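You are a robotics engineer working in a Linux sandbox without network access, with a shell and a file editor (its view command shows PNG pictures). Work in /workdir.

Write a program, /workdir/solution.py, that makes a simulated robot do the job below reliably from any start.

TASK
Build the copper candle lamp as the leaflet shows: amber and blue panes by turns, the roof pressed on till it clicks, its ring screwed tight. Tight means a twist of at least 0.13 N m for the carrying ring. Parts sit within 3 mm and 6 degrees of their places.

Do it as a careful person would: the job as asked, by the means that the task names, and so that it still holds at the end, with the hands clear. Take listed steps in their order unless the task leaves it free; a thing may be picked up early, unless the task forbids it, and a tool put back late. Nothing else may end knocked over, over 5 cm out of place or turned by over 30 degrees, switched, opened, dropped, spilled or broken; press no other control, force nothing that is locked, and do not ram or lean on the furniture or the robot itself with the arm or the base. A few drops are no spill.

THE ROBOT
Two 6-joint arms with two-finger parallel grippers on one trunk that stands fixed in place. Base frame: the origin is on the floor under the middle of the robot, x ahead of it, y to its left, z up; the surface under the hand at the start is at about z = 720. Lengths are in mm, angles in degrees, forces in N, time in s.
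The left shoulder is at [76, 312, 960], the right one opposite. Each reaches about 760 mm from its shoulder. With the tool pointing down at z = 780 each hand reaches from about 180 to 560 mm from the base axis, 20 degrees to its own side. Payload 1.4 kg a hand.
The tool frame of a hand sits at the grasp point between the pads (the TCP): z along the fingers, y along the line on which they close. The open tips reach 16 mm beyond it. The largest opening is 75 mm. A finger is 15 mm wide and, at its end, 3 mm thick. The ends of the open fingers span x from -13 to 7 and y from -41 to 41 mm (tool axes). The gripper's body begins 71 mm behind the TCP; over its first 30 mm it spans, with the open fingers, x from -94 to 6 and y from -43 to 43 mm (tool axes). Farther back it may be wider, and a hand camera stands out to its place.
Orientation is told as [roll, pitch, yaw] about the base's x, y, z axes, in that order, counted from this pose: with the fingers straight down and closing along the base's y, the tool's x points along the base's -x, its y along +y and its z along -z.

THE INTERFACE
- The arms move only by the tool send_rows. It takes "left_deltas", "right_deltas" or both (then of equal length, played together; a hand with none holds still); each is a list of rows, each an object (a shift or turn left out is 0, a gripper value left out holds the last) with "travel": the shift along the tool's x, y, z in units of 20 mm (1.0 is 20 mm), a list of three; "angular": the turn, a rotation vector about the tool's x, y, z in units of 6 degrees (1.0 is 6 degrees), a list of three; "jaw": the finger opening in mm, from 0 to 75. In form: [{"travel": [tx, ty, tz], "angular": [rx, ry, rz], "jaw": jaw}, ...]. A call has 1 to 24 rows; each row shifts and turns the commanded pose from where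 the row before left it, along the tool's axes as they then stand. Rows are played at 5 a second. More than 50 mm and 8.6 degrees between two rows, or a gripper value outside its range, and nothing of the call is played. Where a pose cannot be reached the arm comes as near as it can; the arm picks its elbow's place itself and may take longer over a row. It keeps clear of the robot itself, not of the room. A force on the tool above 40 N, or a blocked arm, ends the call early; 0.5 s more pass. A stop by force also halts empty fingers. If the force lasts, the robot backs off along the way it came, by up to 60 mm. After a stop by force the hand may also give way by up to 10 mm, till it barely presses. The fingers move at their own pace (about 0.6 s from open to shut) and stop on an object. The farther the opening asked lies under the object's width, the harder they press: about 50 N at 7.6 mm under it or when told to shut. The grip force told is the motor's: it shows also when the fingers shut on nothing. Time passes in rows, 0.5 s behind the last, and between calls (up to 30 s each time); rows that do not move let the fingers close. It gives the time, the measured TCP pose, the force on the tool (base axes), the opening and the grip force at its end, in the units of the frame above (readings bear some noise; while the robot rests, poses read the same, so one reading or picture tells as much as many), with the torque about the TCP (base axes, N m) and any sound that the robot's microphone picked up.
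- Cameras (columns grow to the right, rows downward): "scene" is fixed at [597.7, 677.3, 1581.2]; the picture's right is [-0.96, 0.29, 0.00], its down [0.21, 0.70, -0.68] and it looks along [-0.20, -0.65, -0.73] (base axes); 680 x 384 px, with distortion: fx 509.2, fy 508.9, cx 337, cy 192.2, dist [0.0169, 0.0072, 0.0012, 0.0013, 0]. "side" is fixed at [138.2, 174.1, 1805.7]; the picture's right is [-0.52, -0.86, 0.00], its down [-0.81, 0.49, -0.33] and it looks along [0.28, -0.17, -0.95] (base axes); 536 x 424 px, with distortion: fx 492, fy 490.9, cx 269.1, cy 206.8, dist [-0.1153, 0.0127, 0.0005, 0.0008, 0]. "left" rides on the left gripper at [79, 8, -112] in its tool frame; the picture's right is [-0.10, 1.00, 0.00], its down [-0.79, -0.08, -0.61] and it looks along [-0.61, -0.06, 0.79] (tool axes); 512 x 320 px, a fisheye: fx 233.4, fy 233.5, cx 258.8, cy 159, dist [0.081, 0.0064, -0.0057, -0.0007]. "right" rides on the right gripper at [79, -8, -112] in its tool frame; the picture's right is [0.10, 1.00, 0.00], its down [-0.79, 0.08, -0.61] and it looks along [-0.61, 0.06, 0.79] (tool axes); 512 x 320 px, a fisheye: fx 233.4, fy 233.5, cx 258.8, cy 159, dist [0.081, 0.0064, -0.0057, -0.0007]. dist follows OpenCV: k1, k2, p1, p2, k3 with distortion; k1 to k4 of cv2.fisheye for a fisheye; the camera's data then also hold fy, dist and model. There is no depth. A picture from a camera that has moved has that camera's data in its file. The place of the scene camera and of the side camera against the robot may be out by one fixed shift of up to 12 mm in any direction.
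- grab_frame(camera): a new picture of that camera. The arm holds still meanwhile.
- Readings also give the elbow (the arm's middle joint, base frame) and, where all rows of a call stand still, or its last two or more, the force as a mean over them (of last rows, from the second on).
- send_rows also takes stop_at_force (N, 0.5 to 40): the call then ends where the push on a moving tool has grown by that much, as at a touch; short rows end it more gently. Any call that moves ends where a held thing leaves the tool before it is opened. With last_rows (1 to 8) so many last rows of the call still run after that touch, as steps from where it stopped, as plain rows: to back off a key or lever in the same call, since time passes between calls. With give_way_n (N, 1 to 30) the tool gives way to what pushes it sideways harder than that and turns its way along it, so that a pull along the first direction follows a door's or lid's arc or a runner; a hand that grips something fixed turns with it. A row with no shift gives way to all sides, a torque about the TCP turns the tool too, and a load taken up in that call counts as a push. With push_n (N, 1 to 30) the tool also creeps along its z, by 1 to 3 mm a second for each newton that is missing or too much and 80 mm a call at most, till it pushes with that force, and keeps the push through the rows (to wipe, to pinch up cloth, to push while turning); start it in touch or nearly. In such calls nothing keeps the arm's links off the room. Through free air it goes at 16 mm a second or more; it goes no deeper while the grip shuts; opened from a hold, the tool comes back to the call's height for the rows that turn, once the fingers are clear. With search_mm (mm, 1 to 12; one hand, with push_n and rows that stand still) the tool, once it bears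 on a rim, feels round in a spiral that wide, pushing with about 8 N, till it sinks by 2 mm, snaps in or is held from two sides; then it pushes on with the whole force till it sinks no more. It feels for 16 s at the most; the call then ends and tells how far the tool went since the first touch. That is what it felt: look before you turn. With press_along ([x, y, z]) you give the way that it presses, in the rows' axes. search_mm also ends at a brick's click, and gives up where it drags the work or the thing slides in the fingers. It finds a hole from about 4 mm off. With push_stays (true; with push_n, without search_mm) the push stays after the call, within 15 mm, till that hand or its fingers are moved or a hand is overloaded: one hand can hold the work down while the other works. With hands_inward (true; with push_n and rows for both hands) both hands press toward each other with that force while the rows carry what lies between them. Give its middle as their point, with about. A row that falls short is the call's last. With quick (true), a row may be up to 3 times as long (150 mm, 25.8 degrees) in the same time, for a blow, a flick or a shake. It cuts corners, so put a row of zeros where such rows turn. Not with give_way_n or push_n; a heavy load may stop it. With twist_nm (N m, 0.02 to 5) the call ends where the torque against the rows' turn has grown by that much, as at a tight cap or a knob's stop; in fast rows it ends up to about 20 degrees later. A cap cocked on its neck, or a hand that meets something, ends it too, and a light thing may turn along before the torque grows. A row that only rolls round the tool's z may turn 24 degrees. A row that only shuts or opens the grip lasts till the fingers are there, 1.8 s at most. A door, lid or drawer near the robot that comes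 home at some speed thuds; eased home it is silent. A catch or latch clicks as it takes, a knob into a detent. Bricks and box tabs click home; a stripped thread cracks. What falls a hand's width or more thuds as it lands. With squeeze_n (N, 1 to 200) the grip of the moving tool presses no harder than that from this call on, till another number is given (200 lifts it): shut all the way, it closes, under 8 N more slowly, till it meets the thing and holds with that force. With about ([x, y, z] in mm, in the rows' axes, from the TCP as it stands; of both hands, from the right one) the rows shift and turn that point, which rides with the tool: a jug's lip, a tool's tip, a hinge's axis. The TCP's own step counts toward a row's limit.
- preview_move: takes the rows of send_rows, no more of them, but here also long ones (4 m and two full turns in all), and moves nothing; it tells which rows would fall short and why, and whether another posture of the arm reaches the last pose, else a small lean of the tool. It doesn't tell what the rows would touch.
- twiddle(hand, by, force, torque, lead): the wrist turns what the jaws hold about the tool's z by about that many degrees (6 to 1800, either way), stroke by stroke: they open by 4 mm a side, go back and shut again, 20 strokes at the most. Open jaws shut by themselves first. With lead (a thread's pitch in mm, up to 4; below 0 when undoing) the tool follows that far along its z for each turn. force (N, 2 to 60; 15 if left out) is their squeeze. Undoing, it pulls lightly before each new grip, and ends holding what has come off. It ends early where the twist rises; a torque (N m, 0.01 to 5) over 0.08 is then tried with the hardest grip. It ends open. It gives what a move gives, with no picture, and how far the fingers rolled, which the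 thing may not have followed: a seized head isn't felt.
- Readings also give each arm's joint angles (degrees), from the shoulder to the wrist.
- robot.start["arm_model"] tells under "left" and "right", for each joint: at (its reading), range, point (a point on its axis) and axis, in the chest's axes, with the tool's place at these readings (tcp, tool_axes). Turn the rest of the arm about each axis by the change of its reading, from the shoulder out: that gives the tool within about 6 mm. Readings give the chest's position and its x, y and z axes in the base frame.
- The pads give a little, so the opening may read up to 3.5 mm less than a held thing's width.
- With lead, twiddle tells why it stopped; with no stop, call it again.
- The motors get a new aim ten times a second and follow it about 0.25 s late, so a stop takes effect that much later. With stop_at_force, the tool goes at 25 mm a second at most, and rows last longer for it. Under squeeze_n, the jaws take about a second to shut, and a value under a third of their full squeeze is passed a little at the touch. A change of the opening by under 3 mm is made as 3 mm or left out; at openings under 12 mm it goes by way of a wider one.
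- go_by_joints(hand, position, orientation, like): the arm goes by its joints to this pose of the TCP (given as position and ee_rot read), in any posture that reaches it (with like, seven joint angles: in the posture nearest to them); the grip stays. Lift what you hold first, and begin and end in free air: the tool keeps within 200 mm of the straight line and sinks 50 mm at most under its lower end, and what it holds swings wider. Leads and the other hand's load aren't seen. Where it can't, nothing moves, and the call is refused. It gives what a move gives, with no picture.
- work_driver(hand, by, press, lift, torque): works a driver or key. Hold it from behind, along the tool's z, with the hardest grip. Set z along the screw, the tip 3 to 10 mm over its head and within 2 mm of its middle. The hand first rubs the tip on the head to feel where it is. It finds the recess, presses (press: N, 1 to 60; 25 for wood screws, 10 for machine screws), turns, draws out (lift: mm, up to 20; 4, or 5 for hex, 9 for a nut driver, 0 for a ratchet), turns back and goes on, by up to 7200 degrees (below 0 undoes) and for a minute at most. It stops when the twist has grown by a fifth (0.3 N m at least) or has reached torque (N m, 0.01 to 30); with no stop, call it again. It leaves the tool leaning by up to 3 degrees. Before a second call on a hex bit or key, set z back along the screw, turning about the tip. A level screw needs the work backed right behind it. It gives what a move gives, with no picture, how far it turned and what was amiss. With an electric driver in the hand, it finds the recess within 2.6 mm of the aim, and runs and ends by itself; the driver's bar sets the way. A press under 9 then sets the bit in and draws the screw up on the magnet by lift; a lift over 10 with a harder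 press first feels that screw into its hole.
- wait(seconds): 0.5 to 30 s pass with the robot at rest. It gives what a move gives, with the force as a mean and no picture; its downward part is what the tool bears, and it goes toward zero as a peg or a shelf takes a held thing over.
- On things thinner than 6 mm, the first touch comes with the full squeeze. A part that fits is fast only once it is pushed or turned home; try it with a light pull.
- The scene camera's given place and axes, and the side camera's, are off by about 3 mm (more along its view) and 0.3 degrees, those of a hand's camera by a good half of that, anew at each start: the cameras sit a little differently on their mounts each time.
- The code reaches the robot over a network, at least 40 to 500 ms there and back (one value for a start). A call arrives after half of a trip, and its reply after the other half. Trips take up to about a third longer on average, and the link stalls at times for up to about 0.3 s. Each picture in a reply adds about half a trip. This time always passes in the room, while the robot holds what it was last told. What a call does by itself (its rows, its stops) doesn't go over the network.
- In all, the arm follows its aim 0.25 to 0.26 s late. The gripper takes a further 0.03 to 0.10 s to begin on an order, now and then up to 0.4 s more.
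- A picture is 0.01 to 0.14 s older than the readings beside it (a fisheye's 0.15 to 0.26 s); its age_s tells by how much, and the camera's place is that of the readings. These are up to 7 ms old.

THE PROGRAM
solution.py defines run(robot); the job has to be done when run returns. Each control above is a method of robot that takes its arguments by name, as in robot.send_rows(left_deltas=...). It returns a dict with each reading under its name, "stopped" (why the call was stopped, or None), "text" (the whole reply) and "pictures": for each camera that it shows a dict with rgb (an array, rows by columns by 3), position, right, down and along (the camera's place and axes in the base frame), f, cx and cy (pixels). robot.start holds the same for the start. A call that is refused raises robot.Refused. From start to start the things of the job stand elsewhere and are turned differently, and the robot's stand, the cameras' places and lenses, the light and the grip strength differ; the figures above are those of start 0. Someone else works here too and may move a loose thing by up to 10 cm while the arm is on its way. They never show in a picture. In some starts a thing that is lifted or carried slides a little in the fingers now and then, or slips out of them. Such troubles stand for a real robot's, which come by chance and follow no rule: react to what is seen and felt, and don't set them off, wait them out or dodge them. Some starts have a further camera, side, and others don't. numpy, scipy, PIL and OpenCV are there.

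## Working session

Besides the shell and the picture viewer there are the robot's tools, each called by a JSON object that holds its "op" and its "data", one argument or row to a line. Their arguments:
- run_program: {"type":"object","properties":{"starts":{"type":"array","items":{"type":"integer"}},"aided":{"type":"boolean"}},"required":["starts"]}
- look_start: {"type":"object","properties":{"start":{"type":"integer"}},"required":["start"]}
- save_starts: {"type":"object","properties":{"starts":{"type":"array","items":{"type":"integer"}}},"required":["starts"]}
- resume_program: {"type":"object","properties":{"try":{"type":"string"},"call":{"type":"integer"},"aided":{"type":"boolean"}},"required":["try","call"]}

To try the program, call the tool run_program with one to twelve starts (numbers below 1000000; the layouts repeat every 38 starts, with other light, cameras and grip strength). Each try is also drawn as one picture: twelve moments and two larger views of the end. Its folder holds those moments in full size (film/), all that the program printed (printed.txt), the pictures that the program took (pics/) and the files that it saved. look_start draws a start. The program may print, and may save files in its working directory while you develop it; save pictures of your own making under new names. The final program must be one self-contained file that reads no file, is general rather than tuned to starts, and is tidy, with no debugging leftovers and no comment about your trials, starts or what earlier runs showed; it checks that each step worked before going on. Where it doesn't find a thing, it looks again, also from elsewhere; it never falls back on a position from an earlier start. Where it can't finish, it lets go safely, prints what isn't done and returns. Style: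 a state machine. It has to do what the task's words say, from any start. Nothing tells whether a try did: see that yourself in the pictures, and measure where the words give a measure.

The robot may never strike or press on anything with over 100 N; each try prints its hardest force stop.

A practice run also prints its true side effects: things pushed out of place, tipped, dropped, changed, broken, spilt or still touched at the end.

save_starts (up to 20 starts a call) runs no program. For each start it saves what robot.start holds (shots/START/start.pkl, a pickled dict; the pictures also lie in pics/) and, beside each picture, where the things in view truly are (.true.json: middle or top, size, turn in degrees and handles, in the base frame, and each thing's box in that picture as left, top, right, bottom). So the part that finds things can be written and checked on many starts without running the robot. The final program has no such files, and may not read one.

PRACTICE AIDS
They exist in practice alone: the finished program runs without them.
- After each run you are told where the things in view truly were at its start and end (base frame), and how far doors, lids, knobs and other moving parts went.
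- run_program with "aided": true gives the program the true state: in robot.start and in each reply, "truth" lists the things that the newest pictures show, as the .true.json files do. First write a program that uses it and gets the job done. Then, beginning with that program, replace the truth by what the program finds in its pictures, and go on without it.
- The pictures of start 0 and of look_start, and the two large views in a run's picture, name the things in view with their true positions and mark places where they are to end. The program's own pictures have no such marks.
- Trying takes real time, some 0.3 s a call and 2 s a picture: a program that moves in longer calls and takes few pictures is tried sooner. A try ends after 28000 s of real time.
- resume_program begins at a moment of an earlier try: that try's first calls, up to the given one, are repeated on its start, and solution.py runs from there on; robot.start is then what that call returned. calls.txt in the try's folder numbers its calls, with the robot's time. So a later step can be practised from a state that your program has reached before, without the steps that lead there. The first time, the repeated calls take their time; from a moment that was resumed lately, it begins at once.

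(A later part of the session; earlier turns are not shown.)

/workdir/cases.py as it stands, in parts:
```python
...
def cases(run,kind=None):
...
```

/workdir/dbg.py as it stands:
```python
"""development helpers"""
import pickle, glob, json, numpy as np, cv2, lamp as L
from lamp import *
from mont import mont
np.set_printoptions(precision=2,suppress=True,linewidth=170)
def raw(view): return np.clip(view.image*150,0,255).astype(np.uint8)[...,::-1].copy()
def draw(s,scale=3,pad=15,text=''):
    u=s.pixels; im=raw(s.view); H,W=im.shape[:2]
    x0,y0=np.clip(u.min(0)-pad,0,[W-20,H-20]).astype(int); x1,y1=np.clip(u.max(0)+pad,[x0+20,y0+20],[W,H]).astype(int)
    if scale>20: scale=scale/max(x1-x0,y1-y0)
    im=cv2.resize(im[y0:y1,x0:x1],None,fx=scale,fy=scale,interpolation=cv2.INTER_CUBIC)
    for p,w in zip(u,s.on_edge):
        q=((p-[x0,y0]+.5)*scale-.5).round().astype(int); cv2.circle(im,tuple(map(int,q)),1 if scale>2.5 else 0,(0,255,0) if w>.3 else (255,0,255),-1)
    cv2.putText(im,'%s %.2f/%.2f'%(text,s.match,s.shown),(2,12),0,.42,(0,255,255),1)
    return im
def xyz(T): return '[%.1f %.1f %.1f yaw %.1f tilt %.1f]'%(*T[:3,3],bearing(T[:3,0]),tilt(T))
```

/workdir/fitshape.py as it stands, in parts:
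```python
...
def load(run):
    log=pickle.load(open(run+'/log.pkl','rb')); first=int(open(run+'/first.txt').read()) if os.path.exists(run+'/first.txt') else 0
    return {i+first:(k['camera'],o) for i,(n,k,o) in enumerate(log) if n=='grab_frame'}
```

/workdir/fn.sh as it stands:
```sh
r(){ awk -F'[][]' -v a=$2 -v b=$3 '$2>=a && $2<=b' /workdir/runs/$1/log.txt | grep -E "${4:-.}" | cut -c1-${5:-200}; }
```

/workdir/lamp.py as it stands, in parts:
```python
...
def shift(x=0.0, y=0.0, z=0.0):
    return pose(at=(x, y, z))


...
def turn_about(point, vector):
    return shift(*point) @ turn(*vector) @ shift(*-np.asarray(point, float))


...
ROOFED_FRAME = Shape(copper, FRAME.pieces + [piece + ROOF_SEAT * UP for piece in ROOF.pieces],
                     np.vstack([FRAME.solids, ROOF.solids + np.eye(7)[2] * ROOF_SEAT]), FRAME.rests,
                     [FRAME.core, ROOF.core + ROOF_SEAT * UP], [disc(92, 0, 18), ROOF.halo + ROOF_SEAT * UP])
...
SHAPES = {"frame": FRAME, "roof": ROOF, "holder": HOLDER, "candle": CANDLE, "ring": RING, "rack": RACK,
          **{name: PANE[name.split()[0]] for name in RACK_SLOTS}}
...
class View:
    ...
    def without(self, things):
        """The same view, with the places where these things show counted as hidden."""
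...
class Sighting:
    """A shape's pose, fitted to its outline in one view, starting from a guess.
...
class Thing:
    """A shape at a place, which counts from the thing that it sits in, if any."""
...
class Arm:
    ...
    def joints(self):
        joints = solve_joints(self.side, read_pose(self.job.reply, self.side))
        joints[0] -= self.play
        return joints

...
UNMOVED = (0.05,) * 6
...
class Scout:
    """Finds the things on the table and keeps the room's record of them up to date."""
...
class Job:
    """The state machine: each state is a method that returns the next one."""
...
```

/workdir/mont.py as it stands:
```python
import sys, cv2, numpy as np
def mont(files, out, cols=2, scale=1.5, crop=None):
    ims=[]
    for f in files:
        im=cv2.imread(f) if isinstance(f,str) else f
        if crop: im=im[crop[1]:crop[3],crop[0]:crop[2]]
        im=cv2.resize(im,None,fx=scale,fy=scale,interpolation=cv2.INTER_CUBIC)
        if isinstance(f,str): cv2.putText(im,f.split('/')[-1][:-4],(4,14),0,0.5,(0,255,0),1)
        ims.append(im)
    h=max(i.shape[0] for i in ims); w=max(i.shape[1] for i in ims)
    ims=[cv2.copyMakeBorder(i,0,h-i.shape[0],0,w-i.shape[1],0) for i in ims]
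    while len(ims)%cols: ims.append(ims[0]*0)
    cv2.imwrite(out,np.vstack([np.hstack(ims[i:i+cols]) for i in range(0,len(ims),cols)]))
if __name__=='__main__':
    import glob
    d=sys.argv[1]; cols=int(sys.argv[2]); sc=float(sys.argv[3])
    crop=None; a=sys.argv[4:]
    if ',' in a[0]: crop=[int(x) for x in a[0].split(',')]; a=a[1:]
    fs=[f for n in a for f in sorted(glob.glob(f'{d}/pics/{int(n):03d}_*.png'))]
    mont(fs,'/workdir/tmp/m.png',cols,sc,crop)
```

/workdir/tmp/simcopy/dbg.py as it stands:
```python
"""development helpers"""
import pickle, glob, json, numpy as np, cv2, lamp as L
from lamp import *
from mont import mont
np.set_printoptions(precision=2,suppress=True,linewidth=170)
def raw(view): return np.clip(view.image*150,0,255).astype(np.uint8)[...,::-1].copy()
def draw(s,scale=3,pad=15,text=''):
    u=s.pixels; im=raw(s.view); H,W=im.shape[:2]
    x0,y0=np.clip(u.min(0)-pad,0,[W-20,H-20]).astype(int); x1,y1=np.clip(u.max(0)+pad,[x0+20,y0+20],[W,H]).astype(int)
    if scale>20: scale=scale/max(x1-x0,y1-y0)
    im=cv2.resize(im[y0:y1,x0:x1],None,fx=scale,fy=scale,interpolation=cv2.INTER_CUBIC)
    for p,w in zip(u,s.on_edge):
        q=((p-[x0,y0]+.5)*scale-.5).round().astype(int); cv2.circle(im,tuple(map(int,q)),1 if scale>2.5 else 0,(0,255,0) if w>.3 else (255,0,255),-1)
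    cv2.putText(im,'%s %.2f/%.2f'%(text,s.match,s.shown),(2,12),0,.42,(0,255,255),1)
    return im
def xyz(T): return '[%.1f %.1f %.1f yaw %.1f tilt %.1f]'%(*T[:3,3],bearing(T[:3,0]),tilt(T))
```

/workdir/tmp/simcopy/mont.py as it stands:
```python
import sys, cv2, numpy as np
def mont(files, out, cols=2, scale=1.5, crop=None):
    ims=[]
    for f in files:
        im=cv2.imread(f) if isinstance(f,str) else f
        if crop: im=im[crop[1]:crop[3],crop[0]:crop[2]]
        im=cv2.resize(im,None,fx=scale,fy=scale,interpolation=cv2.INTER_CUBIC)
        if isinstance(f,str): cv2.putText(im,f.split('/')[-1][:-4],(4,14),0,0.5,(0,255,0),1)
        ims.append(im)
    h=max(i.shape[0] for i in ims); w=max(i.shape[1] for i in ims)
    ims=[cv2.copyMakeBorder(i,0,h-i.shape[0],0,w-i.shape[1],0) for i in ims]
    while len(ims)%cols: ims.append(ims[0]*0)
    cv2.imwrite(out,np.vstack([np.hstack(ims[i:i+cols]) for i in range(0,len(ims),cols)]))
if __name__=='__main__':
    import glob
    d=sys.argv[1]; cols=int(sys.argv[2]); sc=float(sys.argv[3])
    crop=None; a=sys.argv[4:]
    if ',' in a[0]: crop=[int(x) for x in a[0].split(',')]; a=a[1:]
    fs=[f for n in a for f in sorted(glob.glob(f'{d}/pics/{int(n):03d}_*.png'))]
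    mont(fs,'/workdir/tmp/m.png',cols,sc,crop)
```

```bash
cd /workdir && cat tiles.py pic.py; python tiles.py 040_start93 3 391 397 400 402 412 417 427 433 2>&1 | tail -2
```

```text
"""tiles.py RUN cols n1 n2 ... (call numbers; a-b ranges) [name filter] -> tmp/m.png"""
import sys,pickle,cv2,numpy as np,glob
run=sorted(glob.glob('/workdir/runs/'+sys.argv[1]+'*'))[0]; cols=int(sys.argv[2]); want=set(); flt=''
for a in sys.argv[3:]:
    if not a[0].isdigit(): flt=a
    elif '-' in a: x,y=a.split('-'); want|=set(range(int(x),int(y)+1))
    else: want.add(int(a))
T=[cv2.imdecode(b,1) for n,t,b in pickle.load(open(run+'/tiles.pkl','rb')) if n in want and flt in t]
H=max(t.shape[0] for t in T); W=max(t.shape[1] for t in T); M=np.zeros((H*((len(T)+cols-1)//cols),W*min(cols,len(T)),3),np.uint8)
for i,t in enumerate(T): M[i//cols*H:][:t.shape[0],i%cols*W:][:,:t.shape[1]]=t
cv2.imwrite('/workdir/tmp/m.png',M); print(M.shape)
"""pic.py RUN cols scale [x0,y0,x1,y1] calls... -> tmp/m.png (raw pictures by call number)"""
import sys,pickle,glob,cv2,numpy as np
from mont import mont
run=sorted(glob.glob('/workdir/runs/'+sys.argv[1]+'*'))[0]; a=sys.argv[4:]; crop=None
if ',' in a[0]: crop=[int(x) for x in a[0].split(',')]; a=a[1:]
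log=pickle.load(open(run+'/log.pkl','rb')); first=0
try: first=int(open(run+'/first.txt').read())
except Exception: pass
ims=[]
for n in a:
    n=str(next(i for i in range(int(n),int(n)+99) if log[i-first][0]=='grab_frame')); name,k,o=log[int(n)-first]; im=o['pictures'][k['camera']]['rgb'][...,::-1].copy()
    if crop: im=im[crop[1]:crop[3],crop[0]:crop[2]].copy()
    cv2.putText(im,n,(2,10),0,.35,(0,255,0),1); ims.append(im)
mont(ims,'/workdir/tmp/m.png',int(sys.argv[2]),float(sys.argv[3]))
(1320, 990, 3)
```

View /workdir/tmp/m.png

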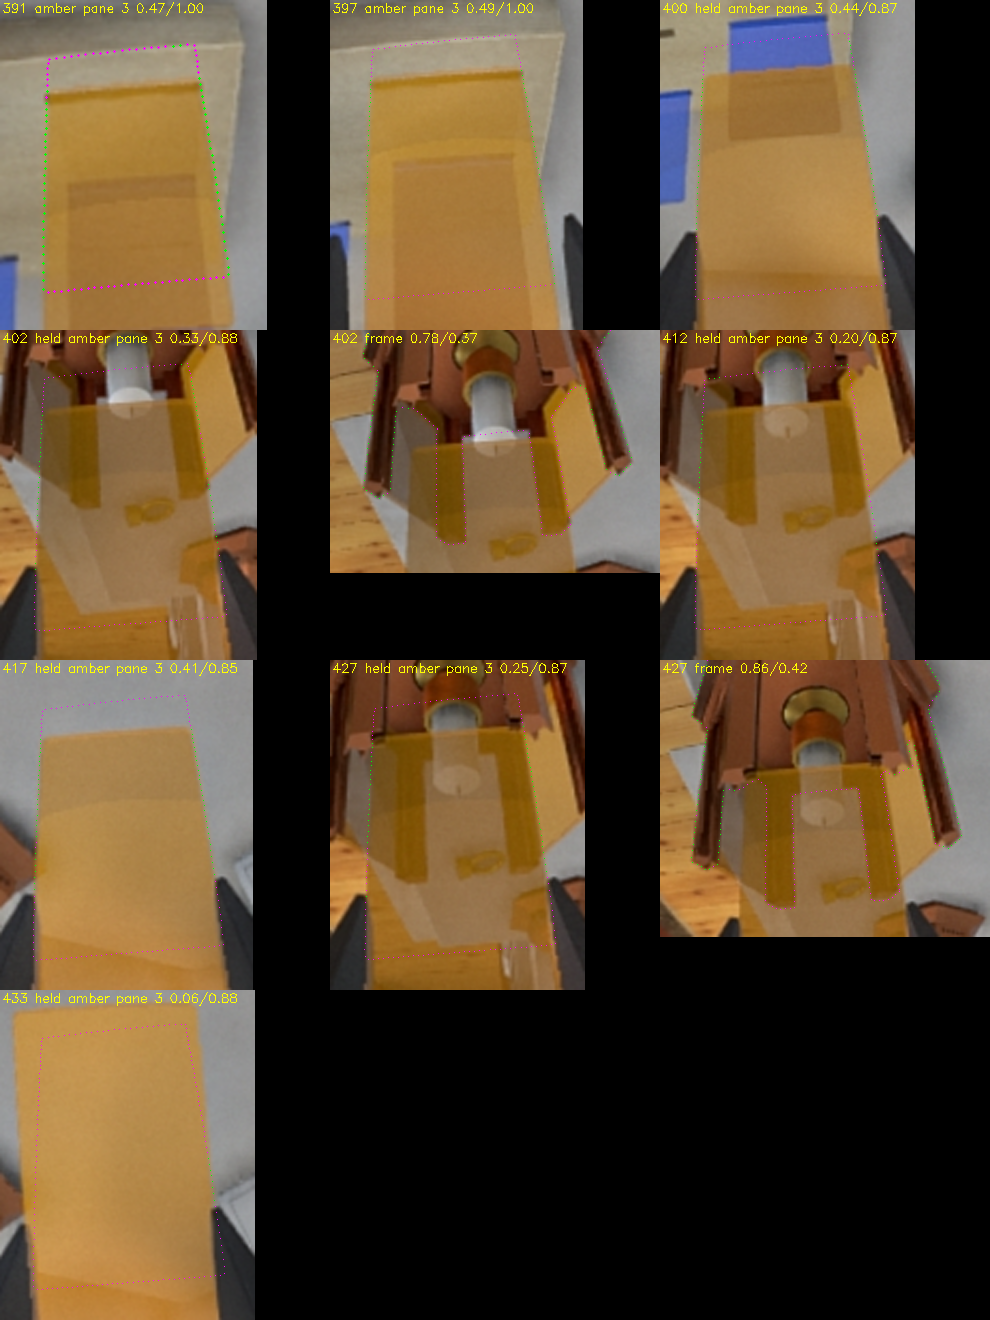

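```bash
cd /workdir && cat > tmp/held_stats.py <<'E'
import re,glob,collections,numpy as np,sys
D=collections.defaultdict(list)
for f in sorted(glob.glob('/workdir/runs/0%s_*/log.txt'%sys.argv[1])):
    for l in open(f):
        m=re.match(r'\[(\d+)\]\s+see held (\w+)(?: pane \d)? ([\d.]+)/([\d.]+)',l)
        if m: D[m[2]].append((float(m[3]),float(m[4]),f.split('/')[3],int(m[1])))
for k,v in D.items():
    a=np.array([x[0] for x in v]); print(k,len(a),np.percentile(a,[0,2,5,10,25,50,75]).round(2))
    print('   low:',[(x[2][-7:],x[3],x[0]) for x in v if x[0]<0.55 and 'start93' not in x[2]][:40])
E
python tmp/held_stats.py '[34][80]'; cat replay.py | head -60; cat cases.py | head -40
```

```text
holder 37 [0.56 0.57 0.58 0.65 0.77 0.83 0.88]
   low: []
candle 36 [0.07 0.09 0.11 0.14 0.35 0.62 0.78]
   low: [('start14', 99, 0.28), ('start14', 101, 0.34), ('_start3', 115, 0.39), ('_start8', 111, 0.35), ('_start8', 113, 0.32), ('start91', 179, 0.35), ('start91', 216, 0.11), ('start91', 301, 0.07), ('start91', 390, 0.1), ('start91', 471, 0.11), ('start91', 564, 0.16)]
amber 641 [0.05 0.2  0.29 0.47 0.69 0.83 0.92]
   low: [('_start1', 127, 0.46), ('_start1', 129, 0.4), ('_start1', 167, 0.53), ('_start1', 196, 0.32), ('start14', 145, 0.51), ('start14', 147, 0.33), ('start14', 174, 0.46), ('start14', 207, 0.4), ('_start3', 178, 0.47), ('_start3', 203, 0.48), ('_start3', 220, 0.52), ('_start3', 224, 0.52), ('_start3', 226, 0.53), ('_start8', 159, 0.46), ('_start8', 165, 0.35), ('_start8', 167, 0.26), ('_start8', 178, 0.53), ('_start8', 180, 0.37), ('_start8', 182, 0.23), ('_start8', 205, 0.47), ('_start8', 234, 0.34), ('start61', 145, 0.36), ('start61', 147, 0.4), ('start61', 149, 0.39), ('start61', 151, 0.08), ('start61', 158, 0.31), ('start61', 160, 0.32), ('start61', 162,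 0.17), ('start61', 169, 0.44), ('start61', 171, 0.45), ('start61', 173, 0.45), ('start61', 175, 0.43), ('start61', 177, 0.45), ('start61', 179, 0.45), ('start61', 181, 0.43), ('start66', 206, 0.22), ('start66', 208, 0.26), ('start66', 210, 0.29), ('start66', 212, 0.23), ('start66', 214, 0.21)]
blue 550 [0.27 0.47 0.65 0.72 0.8  0.92 0.95]
   low: [('_start1', 223, 0.28), ('_start1', 251, 0.35), ('_start1', 308, 0.31), ('_start1', 351, 0.27), ('_start1', 393, 0.32), ('start14', 234, 0.44), ('start14', 255, 0.47), ('start14', 301, 0.44), ('_start3', 257, 0.49), ('_start3', 309, 0.51), ('_start3', 311, 0.38), ('_start8', 261, 0.42), ('_start8', 286, 0.38), ('_start8', 311, 0.51), ('_start8', 313, 0.44)]
roof 211 [0.23 0.44 0.48 0.51 0.74 0.8  0.85]
   low: [('start65', 465, 0.53), ('start65', 467, 0.44), ('start65', 469, 0.5), ('start65', 471, 0.45), ('start65', 473, 0.44), ('start65', 475, 0.45), ('start75', 347, 0.23), ('start75', 350, 0.5), ('start75', 352, 0.5), ('start75', 354, 0.52), ('start75', 356, 0.45), ('start75', 358, 0.48), ('start75', 360, 0.44), ('start75', 364, 0.46), ('start75', 366, 0.52), ('start75', 368, 0.49), ('start75', 370, 0.49), ('start75', 372, 0.44), ('start75', 374, 0.48), ('start75', 376, 0.51), ('start75', 378, 0.48), ('start75', 380, 0.5), ('start75', 382, 0.48), ('start75', 384, 0.49), ('start75', 386, 0.46)]
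ring 271 [0.2  0.48 0.56 0.59 0.67 0.75 0.81]
   low: [('_start3', 383, 0.49), ('_start8', 614, 0.48), ('_start8', 618, 0.49), ('start60', 416, 0.33), ('start62', 494, 0.5), ('start67', 373, 0.2), ('start67', 396, 0.48), ('start73', 411, 0.46), ('start73', 413, 0.53), ('start75', 531, 0.25)]
"""replay.py RUN : replays a logged run through the code it ran with and stores each sight() case -> runs/RUN/cases.pkl"""
import sys,os,copy,builtins
from dbg import *
class Refused(Exception): pass
class Replay:
    Refused=Refused
    def __init__(s,run): s.log=pickle.load(open(f'/workdir/runs/{run}/log.pkl','rb')); s.start=s.log[0][2]; s.n=0
    def __getattr__(s,name):
        def call(**k):
            s.n+=1
            if s.n>=len(s.log) or s.log[s.n][0]!=name: raise EOFError(s.n)
            return s.log[s.n][2]
        return call
def key(shape):
    for k,v in {**SHAPES,'roofed':ROOFED_FRAME}.items():
        if v is shape: return k
if __name__=='__main__':
    run=sys.argv[1]; r=Replay(run); j=Job(r); cases=[]; L.print=lambda *a: None
    def rec(kind,view,name,**k):
        cases.append(dict(kind=kind,n=r.n,name=name,side=view.side,joints=view.joints.copy(),state=j.calibration.state.copy(),
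            things={k:(key(t.shape),t.pose,next((p for p,q in j.things.items() if q is t.parent),None)) for k,t in j.things.items()},
            held={s:(a.held_name,a.held.pose,a.pose) for s,a in j.arms.items() if a.held},**k))
    g=Scout.sight
    def sight(s,view,name,turned=0): rec('sight',view,name,turned=turned); return g(s,view,name,turned)
    Scout.sight=sight
    fp=Worker.fit_pane
    def fit_pane(w,arm,seat):
        name=arm.held_name; fp(w,arm,seat); n=r.n; r.n-=1; rec('seated',arm.look(),name)
    Worker.fit_pane=fit_pane
    try: j.run()
    except (EOFError,KeyError) as e: print('ended',repr(e))
    pickle.dump(cases,open(f'/workdir/runs/{run}/cases.pkl','wb')); print(run,r.n,len(cases))
from dbg import *
from replay import Replay
def cases(run,kind=None):
    r=Replay(run); j=Job(r); S={**SHAPES,'roofed':ROOFED_FRAME}
    for c in pickle.load(open(f'/workdir/runs/{run}/cases.pkl','rb')):
        if kind and c['kind']!=kind: continue
        j.calibration.state=c['state']; j.things.clear()
        for k,(sh,T,par) in c['things'].items(): j.things[k]=Thing(S[sh],T)
        for k,(sh,T,par) in c['things'].items():
            if par: j.things[k].parent=j.things[par]; j.things[k].place=inverse(c['things'][par][1])@T
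        for s,a in j.arms.items():
            a.held=Thing(SHAPES[c['held'][s][0]],c['held'][s][1]) if s in c['held'] else None
        v=View(c['side'],r.log[c['n']][2]['pictures'][c['side']],j.calibration); v.joints=c['joints']
        yield j,v,c
```

```bash
cd /workdir && cat dbg.py; cat > replay.py <<'E'
"""replay.py RUN : replays a logged run through the code it ran with and stores each sight()/sight_held() case -> runs/RUN/cases.pkl"""
import sys,os,copy,builtins
from dbg import *
class Refused(Exception): pass
class Replay:
    Refused=Refused
    def __init__(s,run): s.log=pickle.load(open(f'/workdir/runs/{run}/log.pkl','rb')); s.start=s.log[0][2]; s.n=0
    def __getattr__(s,name):
        def call(**k):
            s.n+=1
            if s.n>=len(s.log) or s.log[s.n][0]!=name: raise EOFError(s.n)
            return s.log[s.n][2]
        return call
def key(shape):
    for k,v in {**SHAPES,'roofed':ROOFED_FRAME}.items():
        if v is shape: return k
if __name__=='__main__':
    run=sys.argv[1]; r=Replay(run); j=Job(r); cases=[]; L.print=lambda *a: None
    def rec(kind,view,name,**k):
        cases.append(dict(kind=kind,n=r.n,name=name,side=view.side,joints=view.joints.copy(),state=j.calibration.state.copy(),
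            things={k:(key(t.shape),t.pose,next((p for p,q in j.things.items() if q is t.parent),None)) for k,t in j.things.items()},
            held={s:(a.held_name,a.held.pose,a.pose) for s,a in j.arms.items() if a.held},**k))
    g=Scout.sight
    def sight(s,view,name,turned=0,again=False): rec('sight',view,name,turned=turned,again=again); return g(s,view,name,turned,again)
    Scout.sight=sight
    h=Scout.sight_held
    def sight_held(s,view,arm,spread=UNMOVED): rec('held',view,arm.held_name,arm=arm.side,spread=spread); return h(s,view,arm,spread)
    Scout.sight_held=sight_held
    try: j.run()
    except (EOFError,KeyError) as e: print('ended',repr(e))
    pickle.dump(cases,open(f'/workdir/runs/{run}/cases.pkl','wb')); print(run,r.n,len(cases))
E
cmp lamp.py tmp/lamp_040.py; (for s in 91 66 67 68 69 70; do python replay.py 040_start$s; done) > tmp/rp1.txt 2>&1 &
(for s in 93 71 72 73 74 75; do python replay.py 040_start$s; done) > tmp/rp2.txt 2>&1 ; wait; cat tmp/rp1.txt tmp/rp2.txt
```

```text
"""development helpers"""
import pickle, glob, json, numpy as np, cv2, lamp as L
from lamp import *
from mont import mont
np.set_printoptions(precision=2,suppress=True,linewidth=170)
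def raw(view): return np.clip(view.image*150,0,255).astype(np.uint8)[...,::-1].copy()
def draw(s,scale=3,pad=15,text=''):
    u=s.pixels; im=raw(s.view); H,W=im.shape[:2]
    x0,y0=np.clip(u.min(0)-pad,0,[W-20,H-20]).astype(int); x1,y1=np.clip(u.max(0)+pad,[x0+20,y0+20],[W,H]).astype(int)
    if scale>20: scale=scale/max(x1-x0,y1-y0)
    im=cv2.resize(im[y0:y1,x0:x1],None,fx=scale,fy=scale,interpolation=cv2.INTER_CUBIC)
    for p,w in zip(u,s.on_edge):
        q=((p-[x0,y0]+.5)*scale-.5).round().astype(int); cv2.circle(im,tuple(map(int,q)),1 if scale>2.5 else 0,(0,255,0) if w>.3 else (255,0,255),-1)
    cv2.putText(im,'%s %.2f/%.2f'%(text,s.match,s.shown),(2,12),0,.42,(0,255,255),1)
    return im
def xyz(T): return '[%.1f %.1f %.1f yaw %.1f tilt %.1f]'%(*T[:3,3],bearing(T[:3,0]),tilt(T))
040_start91 654 289
040_start66 575 272
040_start67 578 259
040_start68 518 201
040_start69 737 304
040_start70 641 284
040_start93 471 194
040_start71 524 214
040_start72 601 284
040_start73 580 230
040_start74 548 236
040_start75 685 271
```

```bash
cd /workdir && cat > t80.py <<'E'
from cases import *
import sys,time
def wide(view,held,tool,spread):
    pads=tool@shift(*PAD)
    gs=[(d,s,shift(z=-d)@turn_about(pads[:3,3],s*pads[:3,1])@held.pose) for d in range(-24,25,6) for s in range(-42,43,7)]
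    return sorted(((Sighting(view,held.shape,g,np.maximum(spread,SLIPPED),(8,5,3,2,2),pads),d,s) for d,s,g in gs),key=lambda e:-e[0].support)
class A: pass
ims=[]
for run,ns in [('040_start91',(179,216,301,390)),('040_start93',(400,402,417,433,440)),('040_start66',(206,)),('040_start67',(373,)),('040_start75',(347,531))]:
    for j,v,c in cases(run,'held'):
        if c['n'] not in ns: continue
        name,hp,tool=c['held'][c['arm']]; held=Thing(SHAPES[name],hp)
        v=v.without([t for t in j.things.values() if t.shape.colour is held.shape.colour is copper])
        t=time.time(); r=wide(v,held,tool,c['spread']); dt=time.time()-t
        k=Sighting(v,held.shape,hp,c['spread'],(4,3,2,2),tool@shift(*PAD))
        print(run,c['n'],name,'kept %.2f/%.0f'%(k.match,k.support),[(round(s.match,2),int(s.support),np.round(gap(s.pose,hp),1).tolist()) for s,d,w in r[:3]],'%.1fs'%dt)
        ims+= [draw(k,240,text='%d kept'%c['n']),draw(r[0][0],240,text='wide')]
H=max(i.shape[0] for i in ims); W=max(i.shape[1] for i in ims); cols=6; M=np.zeros((H*((len(ims)+cols-1)//cols),W*cols,3),np.uint8)
for i,t in enumerate(ims): M[i//cols*H:][:t.shape[0],i%cols*W:][:,:t.shape[1]]=t
cv2.imwrite('tmp/m.png',M)
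E
python t80.py 2>&1 | sed 's/np.float64//g'
```

```text
040_start91 179 candle kept 0.35/23 [(np.float32(0.51), 38, [26.1, 34.6]), (np.float32(0.5), 37, [29.3, 40.4]), (np.float32(0.47), 35, [29.9, 43.2])] 0.6s
040_start91 216 candle kept 0.11/7 [(np.float32(0.4), 31, [33.6, 43.7]), (np.float32(0.33), 26, [29.1, 43.9]), (np.float32(0.35), 26, [28.6, 36.8])] 0.6s
040_start91 301 candle kept 0.07/4 [(np.float32(0.23), 17, [36.6, 42.7]), (np.float32(0.22), 17, [34.5, 43.7]), (np.float32(0.22), 16, [32.0, 35.9])] 0.6s
040_start91 390 candle kept 0.10/6 [(np.float32(0.37), 26, [24.5, 7.2]), (np.float32(0.31), 24, [26.7, 28.1]), (np.float32(0.31), 24, [23.5, 22.5])] 0.6s
040_start93 400 amber pane 3 kept 0.44/63 [(np.float32(0.95), 128, [15.2, 0.8]), (np.float32(0.95), 128, [15.1, 0.8]), (np.float32(0.95), 128, [15.3, 0.9])] 0.6s
040_start93 402 amber pane 3 kept 0.33/48 [(np.float32(0.86), 116, [15.5, 0.5]), (np.float32(0.85), 115, [15.5, 0.4]), (np.float32(0.84), 114, [15.6, 0.7])] 0.6s
040_start93 417 amber pane 3 kept 0.41/57 [(np.float32(0.96), 126, [15.5, 0.7]), (np.float32(0.96), 126, [15.5, 0.7]), (np.float32(0.96), 126, [15.5, 0.7])] 0.6s
040_start93 433 amber pane 3 kept 0.06/8 [(np.float32(0.81), 125, [40.3, 23.4]), (np.float32(0.8), 123, [41.0, 24.2]), (np.float32(0.76), 117, [39.8, 22.1])] 0.6s
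040_start93 440 amber pane 3 kept 0.06/9 [(np.float32(0.78), 120, [40.9, 24.0]), (np.float32(0.76), 118, [40.4, 23.4]), (np.float32(0.74), 115, [40.4, 22.5])] 0.6s
040_start66 206 amber pane 2 kept 0.22/30 [(np.float32(0.51), 72, [12.8, 0.4]), (np.float32(0.5), 70, [11.9, 0.7]), (np.float32(0.49), 69, [12.4, 0.4])] 0.7s
040_start67 373 ring kept 0.20/12 [(np.float32(0.51), 31, [2.5, 4.0]), (np.float32(0.51), 30, [1.6, 0.8]), (np.float32(0.51), 29, [4.1, 6.7])] 1.0s
040_start75 347 roof kept 0.23/41 [(np.float32(0.23), 53, [19.4, 16.1]), (np.float32(0.27), 50, [12.2, 9.9]), (np.float32(0.25), 44, [8.7, 6.6])] 1.1s
040_start75 531 ring kept 0.25/15 [(np.float32(0.4), 24, [20.5, 36.0]), (np.float32(0.37), 22, [23.7, 41.6]), (np.float32(0.28), 19, [16.4, 28.1])] 1.1s
```

View /workdir/tmp/m.png

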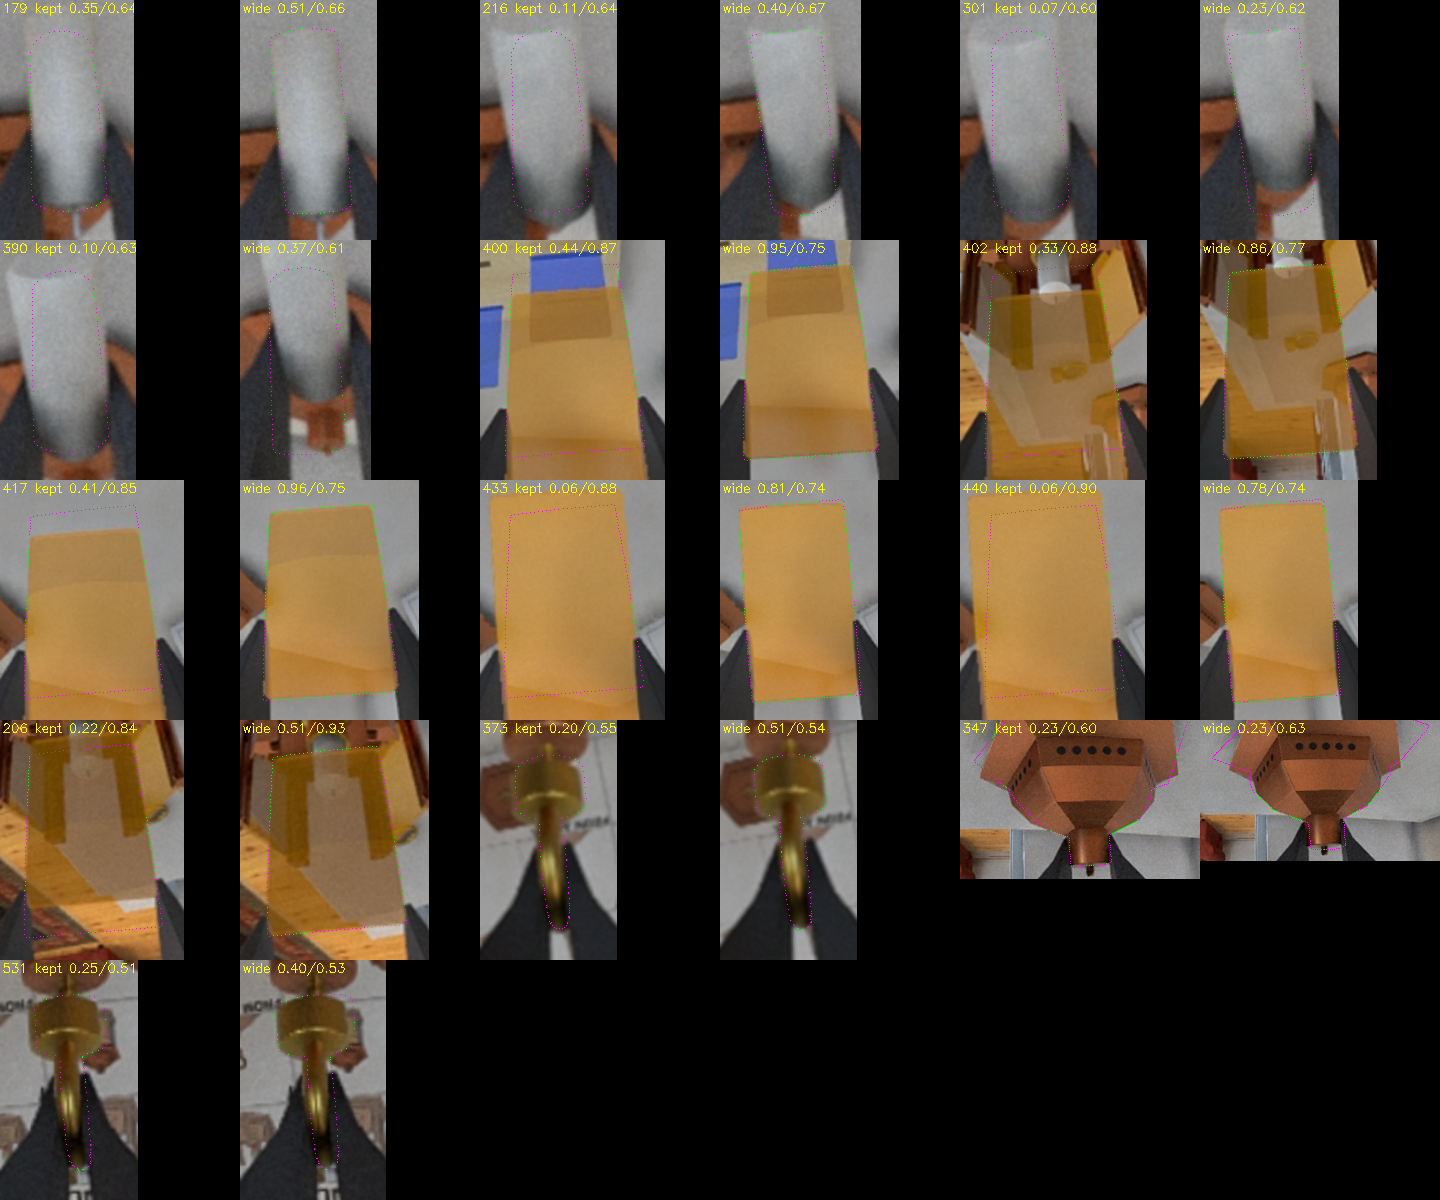

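```bash
cd /workdir && . ./fn.sh; r 040_start91 100 654 'STATE|Setback|press|cand |jaws|held' 170 | head -120
```

```text
[103]   press (5,) {'search_mm': 3} [1.7, -0.9, 6.4] None ['the left tool went since the first touch: [-0.2, 0.2, -0.5]']
[121]   press (5,) {'search_mm': 3} [-2.0, 0.2, 5.8] None ['the left tool went since the first touch: [-0.4, 1.2, -0.8]']
[147]   press (5,) {'search_mm': 3} [2.1, -0.7, 4.1] None ['the left tool went since the first touch: [-6.3, 4.6, -2.8]']
[173]   STOP stopped in row 2 (left hand): it sank and bears again, or is held from two sides; the commanded pose is now the measured one
[173]   press (5,) {'search_mm': 3} [-0.8, 0.8, 0.6] None ['the left tool went since the first touch: [4.1, -3.5, -13.4]']
[174] Setback: the candle does not go into its seat
[174] STATE recover ['candle'] candle left 0.99 meet=False spot=None t=249
[177]   jaws right 75 -> 74.9 N 0.1
[179]   see held candle 0.35/0.64 ('grip', array([ 4.7, -2.8, 18.8]), 'tilt 2.5') 
[179] STATE put_in ['candle'] candle left 0.99 meet=False spot=None t=258
[190]   STOP stopped in row 2 (left hand): it sank and bears again, or is held from two sides; the commanded pose is now the measured one
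[190]   press (5,) {'search_mm': 3} [2.5, -2.5, 0.9] None ['the left tool went since the first touch: [-15.1, -0.8, -30.1]']
[196]   STOP stopped in row 2 (left hand): it sank and bears again, or is held from two sides; the commanded pose is now the measured one
[196]   press (5,) {'search_mm': 3} [-1.0, 0.6, 0.3] None ['the left tool went since the first touch: [-4.1, -0.4, -6.2]']
[202]   STOP stopped in row 2 (left hand): it sank and bears again, or is held from two sides; the commanded pose is now the measured one
[202]   press (5,) {'search_mm': 3} [-1.9, -0.5, 0.2] None ['the left tool went since the first touch: [-1.1, -0.7, -7.2]']
[210]   press (5,) {'search_mm': 3} [2.6, -2.1, 5.1] None ['the left tool went since the first touch: [-0.2, -0.2, -5.9]']
[211] Setback: the candle does not go into its seat
[211] STATE recover ['candle'] candle left 0.99 meet=False spot=None t=320
[214]   jaws right 75 -> 74.9 N 0.0
[216]   see held candle 0.11/0.64 ('grip', array([ 4.7, -2.6, 18.9]), 'tilt 0.2') 
[216] STATE put_in ['candle'] candle left 0.99 meet=False spot=None t=330
[225]   press (5,) {'search_mm': 3} [-2.9, 1.0, 4.7] None ['the left tool went since the first touch: [-0.5, 0.3, -1.0]']
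[251]   press (5,) {'search_mm': 3} [-4.5, 2.5, 7.3] None ['the left tool went since the first touch: [0.1, 0.4, -1.5]']
[269]   press (5,) {'search_mm': 3} [-2.9, 0.8, 6.9] None ['the left tool went since the first touch: [0.1, -0.1, -0.1]']
[295]   press (5,) {'search_mm': 3} [-2.3, 0.8, 6.3] None ['the left tool went since the first touch: [0.2, 0.0, -0.4]']
[296] Setback: the candle does not go into its seat
[296] STATE recover ['candle'] candle left 0.99 meet=False spot=None t=464
[299]   jaws right 75 -> 74.9 N 0.0
[301]   see held candle 0.07/0.60 ('grip', array([ 4.1, -2.2, 18.6]), 'tilt 2.7') 
[301] STATE put_in ['candle'] candle left 0.99 meet=False spot=None t=473
[312]   press (5,) {'search_mm': 3} [-3.9, 1.7, 6.4] None ['the left tool went since the first touch: [0.3, -0.3, -0.1]']
[338]   press (5,) {'search_mm': 3} [-5.7, 2.3, 6.8] None ['the left tool went since the first touch: [0.1, 0.0, -0.5]']
[358]   press (5,) {'search_mm': 3} [-2.9, 0.9, 5.3] None ['the left tool went since the first touch: [-0.3, 0.2, 0.0]']
[384]   press (5,) {'search_mm': 3} [-4.8, 2.8, 5.6] None ['the left tool went since the first touch: [0.0, 0.0, -0.4]']
[385] Setback: the candle does not go into its seat
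[385] STATE recover ['candle'] candle left 0.99 meet=False spot=None t=610
[388]   jaws right 75 -> 74.9 N 0.0
[390]   see held candle 0.10/0.63 ('grip', array([ 4. , -2. , 18.6]), 'tilt 2.9') 
[390] STATE put_in ['candle'] candle left 0.99 meet=False spot=None t=619
[405]   press (5,) {'search_mm': 3} [-3.3, -0.1, 7.4] None ['the left tool went since the first touch: [-0.1, 0.2, -0.1]']
[431]   press (5,) {'search_mm': 3} [0.0, 1.7, 10.5] None ['the left tool went since the first touch: [0.0, 0.0, 0.6]']
[457]   STOP stopped in row 2 (left hand): it sank and bears again, or is held from two sides; the commanded pose is now the measured one
[457]   press (5,) {'search_mm': 3} [-1.7, 1.5, 2.8] None ['the left tool went since the first touch: [5.4, -6.0, -13.9]']
[465]   press (5,) {'search_mm': 3} [0.0, 1.6, 5.9] None ['the left tool went since the first touch: [-0.3, -0.5, -0.6]']
[466] Setback: the candle does not go into its seat
[466] STATE recover ['candle'] candle left 0.99 meet=False spot=None t=739
[469]   jaws right 75 -> 74.9 N 0.1
[471]   see held candle 0.11/0.69 ('grip', array([ 3.9, -1.7, 18.3]), 'tilt 0.7') 
[471] STATE put_in ['candle'] candle left 0.99 meet=False spot=None t=748
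[486]   press (5,) {'search_mm': 3} [0.6, -2.1, 8.7] None ['the left tool went since the first touch: [-0.2, 0.3, -0.2]']
[512]   press (5,) {'search_mm': 3} [-1.2, 0.3, 5.4] None ['the left tool went since the first touch: [-4.9, 3.9, 0.6]']
[538]   press (5,) {'search_mm': 3} [-3.6, 3.1, 4.1] None ['the left tool went since the first touch: [-1.0, -3.1, -2.5]']
[558]   press (5,) {'search_mm': 3} [-3.4, 0.4, 7.0] None ['the left tool went since the first touch: [0.1, 0.0, 0.0]']
[559] Setback: the candle does not go into its seat
[559] STATE recover ['candle'] candle left 0.99 meet=False spot=None t=890
[562]   jaws right 75 -> 74.9 N 0.0
[564]   see held candle 0.16/0.67 ('grip', array([ 3.4, -1.7, 17.9]), 'tilt 0.2') 
[564] STATE put_in ['candle'] candle left 0.99 meet=False spot=None t=899
[573]   press (5,) {'search_mm': 3} [-2.0, 0.2, 6.6] None ['the left tool went since the first touch: [-0.1, 0.2, 0.0]']
[599]   press (5,) {'search_mm': 3} [-4.2, 2.6, 4.6] None ['the left tool went since the first touch: [0.0, -0.8, -1.0]']
[619]   press (5,) {'search_mm': 3} [-2.6, 0.9, 7.6] None ['the left tool went since the first touch: [0.0, 0.2, -0.1]']
[645]   press (5,) {'search_mm': 3} [-2.5, 1.4, 6.0] None ['the left tool went since the first touch: [0.5, -0.1, -0.5]']
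[646] Setback: the candle does not go into its seat
[646] STATE withdraw ['candle'] candle left 0.99 meet=False spot=None t=1036
[650]   jaws left 31 -> 31.4 N 0.2
[654]   jaws right 75 -> 74.9 N 0.1
[654] STATE report ['candle'] candle left 0.99 meet=False spot=None t=1056
```

```bash
cd /workdir && . ./fn.sh; r 040_start91 84 150 'rel|press' 170; python pic.py 040_start91 5 1.6 170,60,350,260 90 102 104 106 120 122 146 148 172 174
```

```text
[88]   rel [1.0 -3.1 135.5 yaw -55.0 tilt 0.7] F [-4.3, 2.8, -0.7] lag [ 1.4 -2.1  3. ] true 
[90]   rel [-1.8 1.6 129.9 yaw -55.4 tilt 1.2] F [2.4, -1.8, 0.4] lag [ 0.1 -0.4 -1.2] true 
[92]   rel [1.2 -0.7 84.9 yaw -54.3 tilt 0.3] F [1.0, -0.7, 0.8] lag [ 1.3 -0.   4.1] true 
[94]   rel [1.4 0.4 65.8 yaw -55.2 tilt 0.3] F [-1.0, 1.3, 0.3] lag [0.8 0.2 3.2] true 
[96]   rel [1.7 0.3 65.9 yaw -55.2 tilt 0.2] F [-1.3, 0.2, 1.3] lag [1.7 0.8 3.1] true 
[98]   rel [-1.1 0.9 64.0 yaw -55.1 tilt 0.6] F [2.7, -1.7, -0.7] lag [0.8 0.5 2. ] true 
[100]   rel [-1.3 1.3 63.2 yaw -54.8 tilt 0.1] F [3.0, -2.1, 0.3] lag [-0.5  1.   0.4] true 
[102]   rel [-0.4 -0.6 64.7 yaw -54.9 tilt 0.3] F [-0.9, 0.7, -0.1] lag [-0.1  0.5  0.6] true 
[103]   press (5,) {'search_mm': 3} [1.7, -0.9, 6.4] None ['the left tool went since the first touch: [-0.2, 0.2, -0.5]']
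[104]   rel [0.6 -4.2 62.0 yaw -54.7 tilt 2.3] F [1.7, -0.9, 6.4] lag [0. 0. 0.] true 
[106]   rel [-5.1 9.6 72.9 yaw -54.1 tilt 1.4] F [0.3, 0.3, -1.4] lag [-6.   2.8 -5.7] true 
[108]   rel [-3.8 7.4 75.4 yaw -54.1 tilt 1.1] F [-3.7, 1.5, -0.2] lag [-5.3  2.4 -4. ] true 
[110]   rel [-1.3 5.1 76.9 yaw -54.0 tilt 1.0] F [-1.7, 1.7, -0.9] lag [-5.8  3.1 -5.6] true 
[112]   rel [-0.1 2.4 80.4 yaw -53.9 tilt 0.3] F [-1.5, -0.2, 0.1] lag [-4.9  2.7 -5.4] true 
[114]   rel [-2.4 7.7 62.1 yaw -53.9 tilt 1.0] F [1.7, -1.4, 6.7] lag [-4.2  2.8 -1.2] true 
[116]   rel [-0.8 4.7 62.4 yaw -53.9 tilt 0.8] F [0.5, 0.3, 4.1] lag [-4.7  2.8 -2.9] true 
[118]   rel [-1.1 4.1 62.1 yaw -54.1 tilt 0.5] F [2.3, -1.6, 2.6] lag [-5.8  3.  -4.8] true 
[120]   rel [-0.0 2.7 62.6 yaw -54.1 tilt 0.2] F [1.3, -0.7, -0.3] lag [-5.6  2.8 -5.6] true 
[121]   press (5,) {'search_mm': 3} [-2.0, 0.2, 5.8] None ['the left tool went since the first touch: [-0.4, 1.2, -0.8]']
[122]   rel [1.0 -0.8 61.5 yaw -55.1 tilt 4.8] F [-2.0, 0.2, 5.8] lag [0. 0. 0.] true 
[124]   rel [-4.6 16.8 66.7 yaw -53.5 tilt 4.3] F [-3.9, 2.5, -0.2] lag [-10.7   9.3 -10.5] true 
[126]   rel [-5.2 17.7 65.8 yaw -53.3 tilt 4.9] F [3.5, -1.5, -0.9] lag [-12.8  10.4 -12.7] true 
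[128]   rel [-5.6 18.3 65.7 yaw -52.7 tilt 4.8] F [4.1, -1.4, 0.1] lag [-12.7  10.7 -13.2] true 
[130]   rel [-5.9 17.8 65.7 yaw -51.9 tilt 4.9] F [2.5, -1.0, -0.2] lag [-13.2  10.6 -13.1] true 
[132]   rel [-6.3 18.6 65.4 yaw -51.3 tilt 4.9] F [1.5, -1.2, -0.1] lag [-13.5  10.7 -13.3] true 
[134]   rel [-6.5 18.4 66.0 yaw -50.5 tilt 5.0] F [1.6, -0.2, -1.3] lag [-13.5  10.5 -12.8] true 
[136]   rel [-4.2 9.9 61.5 yaw -49.9 tilt 2.6] F [1.9, -1.2, 8.9] lag [-9.2  6.8 -3.1] true 
[138]   rel [-4.0 7.9 61.3 yaw -49.2 tilt 2.7] F [-3.0, 2.4, 9.2] lag [-7.5  4.8 -2. ] true 
[140]   rel [-2.9 4.7 59.8 yaw -49.2 tilt 1.5] F [-4.0, 0.7, 5.9] lag [-10.    6.3  -5.2] true 
[142]   rel [-3.1 5.1 60.3 yaw -49.0 tilt 1.9] F [-0.9, 1.5, 4.9] lag [-5.6  3.5 -2.8] true 
[144]   rel [-3.0 4.8 60.2 yaw -49.0 tilt 1.8] F [1.7, -0.9, 6.5] lag [-8.6  5.8 -5.9] true 
[146]   rel [-3.0 4.5 60.1 yaw -48.7 tilt 1.6] F [2.7, -2.2, 7.9] lag [-5.3  3.1 -3.6] true 
[147]   press (5,) {'search_mm': 3} [2.1, -0.7, 4.1] None ['the left tool went since the first touch: [-6.3, 4.6, -2.8]']
[148]   rel [-3.1 8.2 59.4 yaw -47.0 tilt 2.0] F [2.1, -0.7, 4.1] lag [0. 0. 0.] true 
[150]   rel [-5.8 12.8 65.8 yaw -47.4 tilt 3.3] F [0.8, -0.5, -1.6] lag [-5.9  3.5 -9.2] true 
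```

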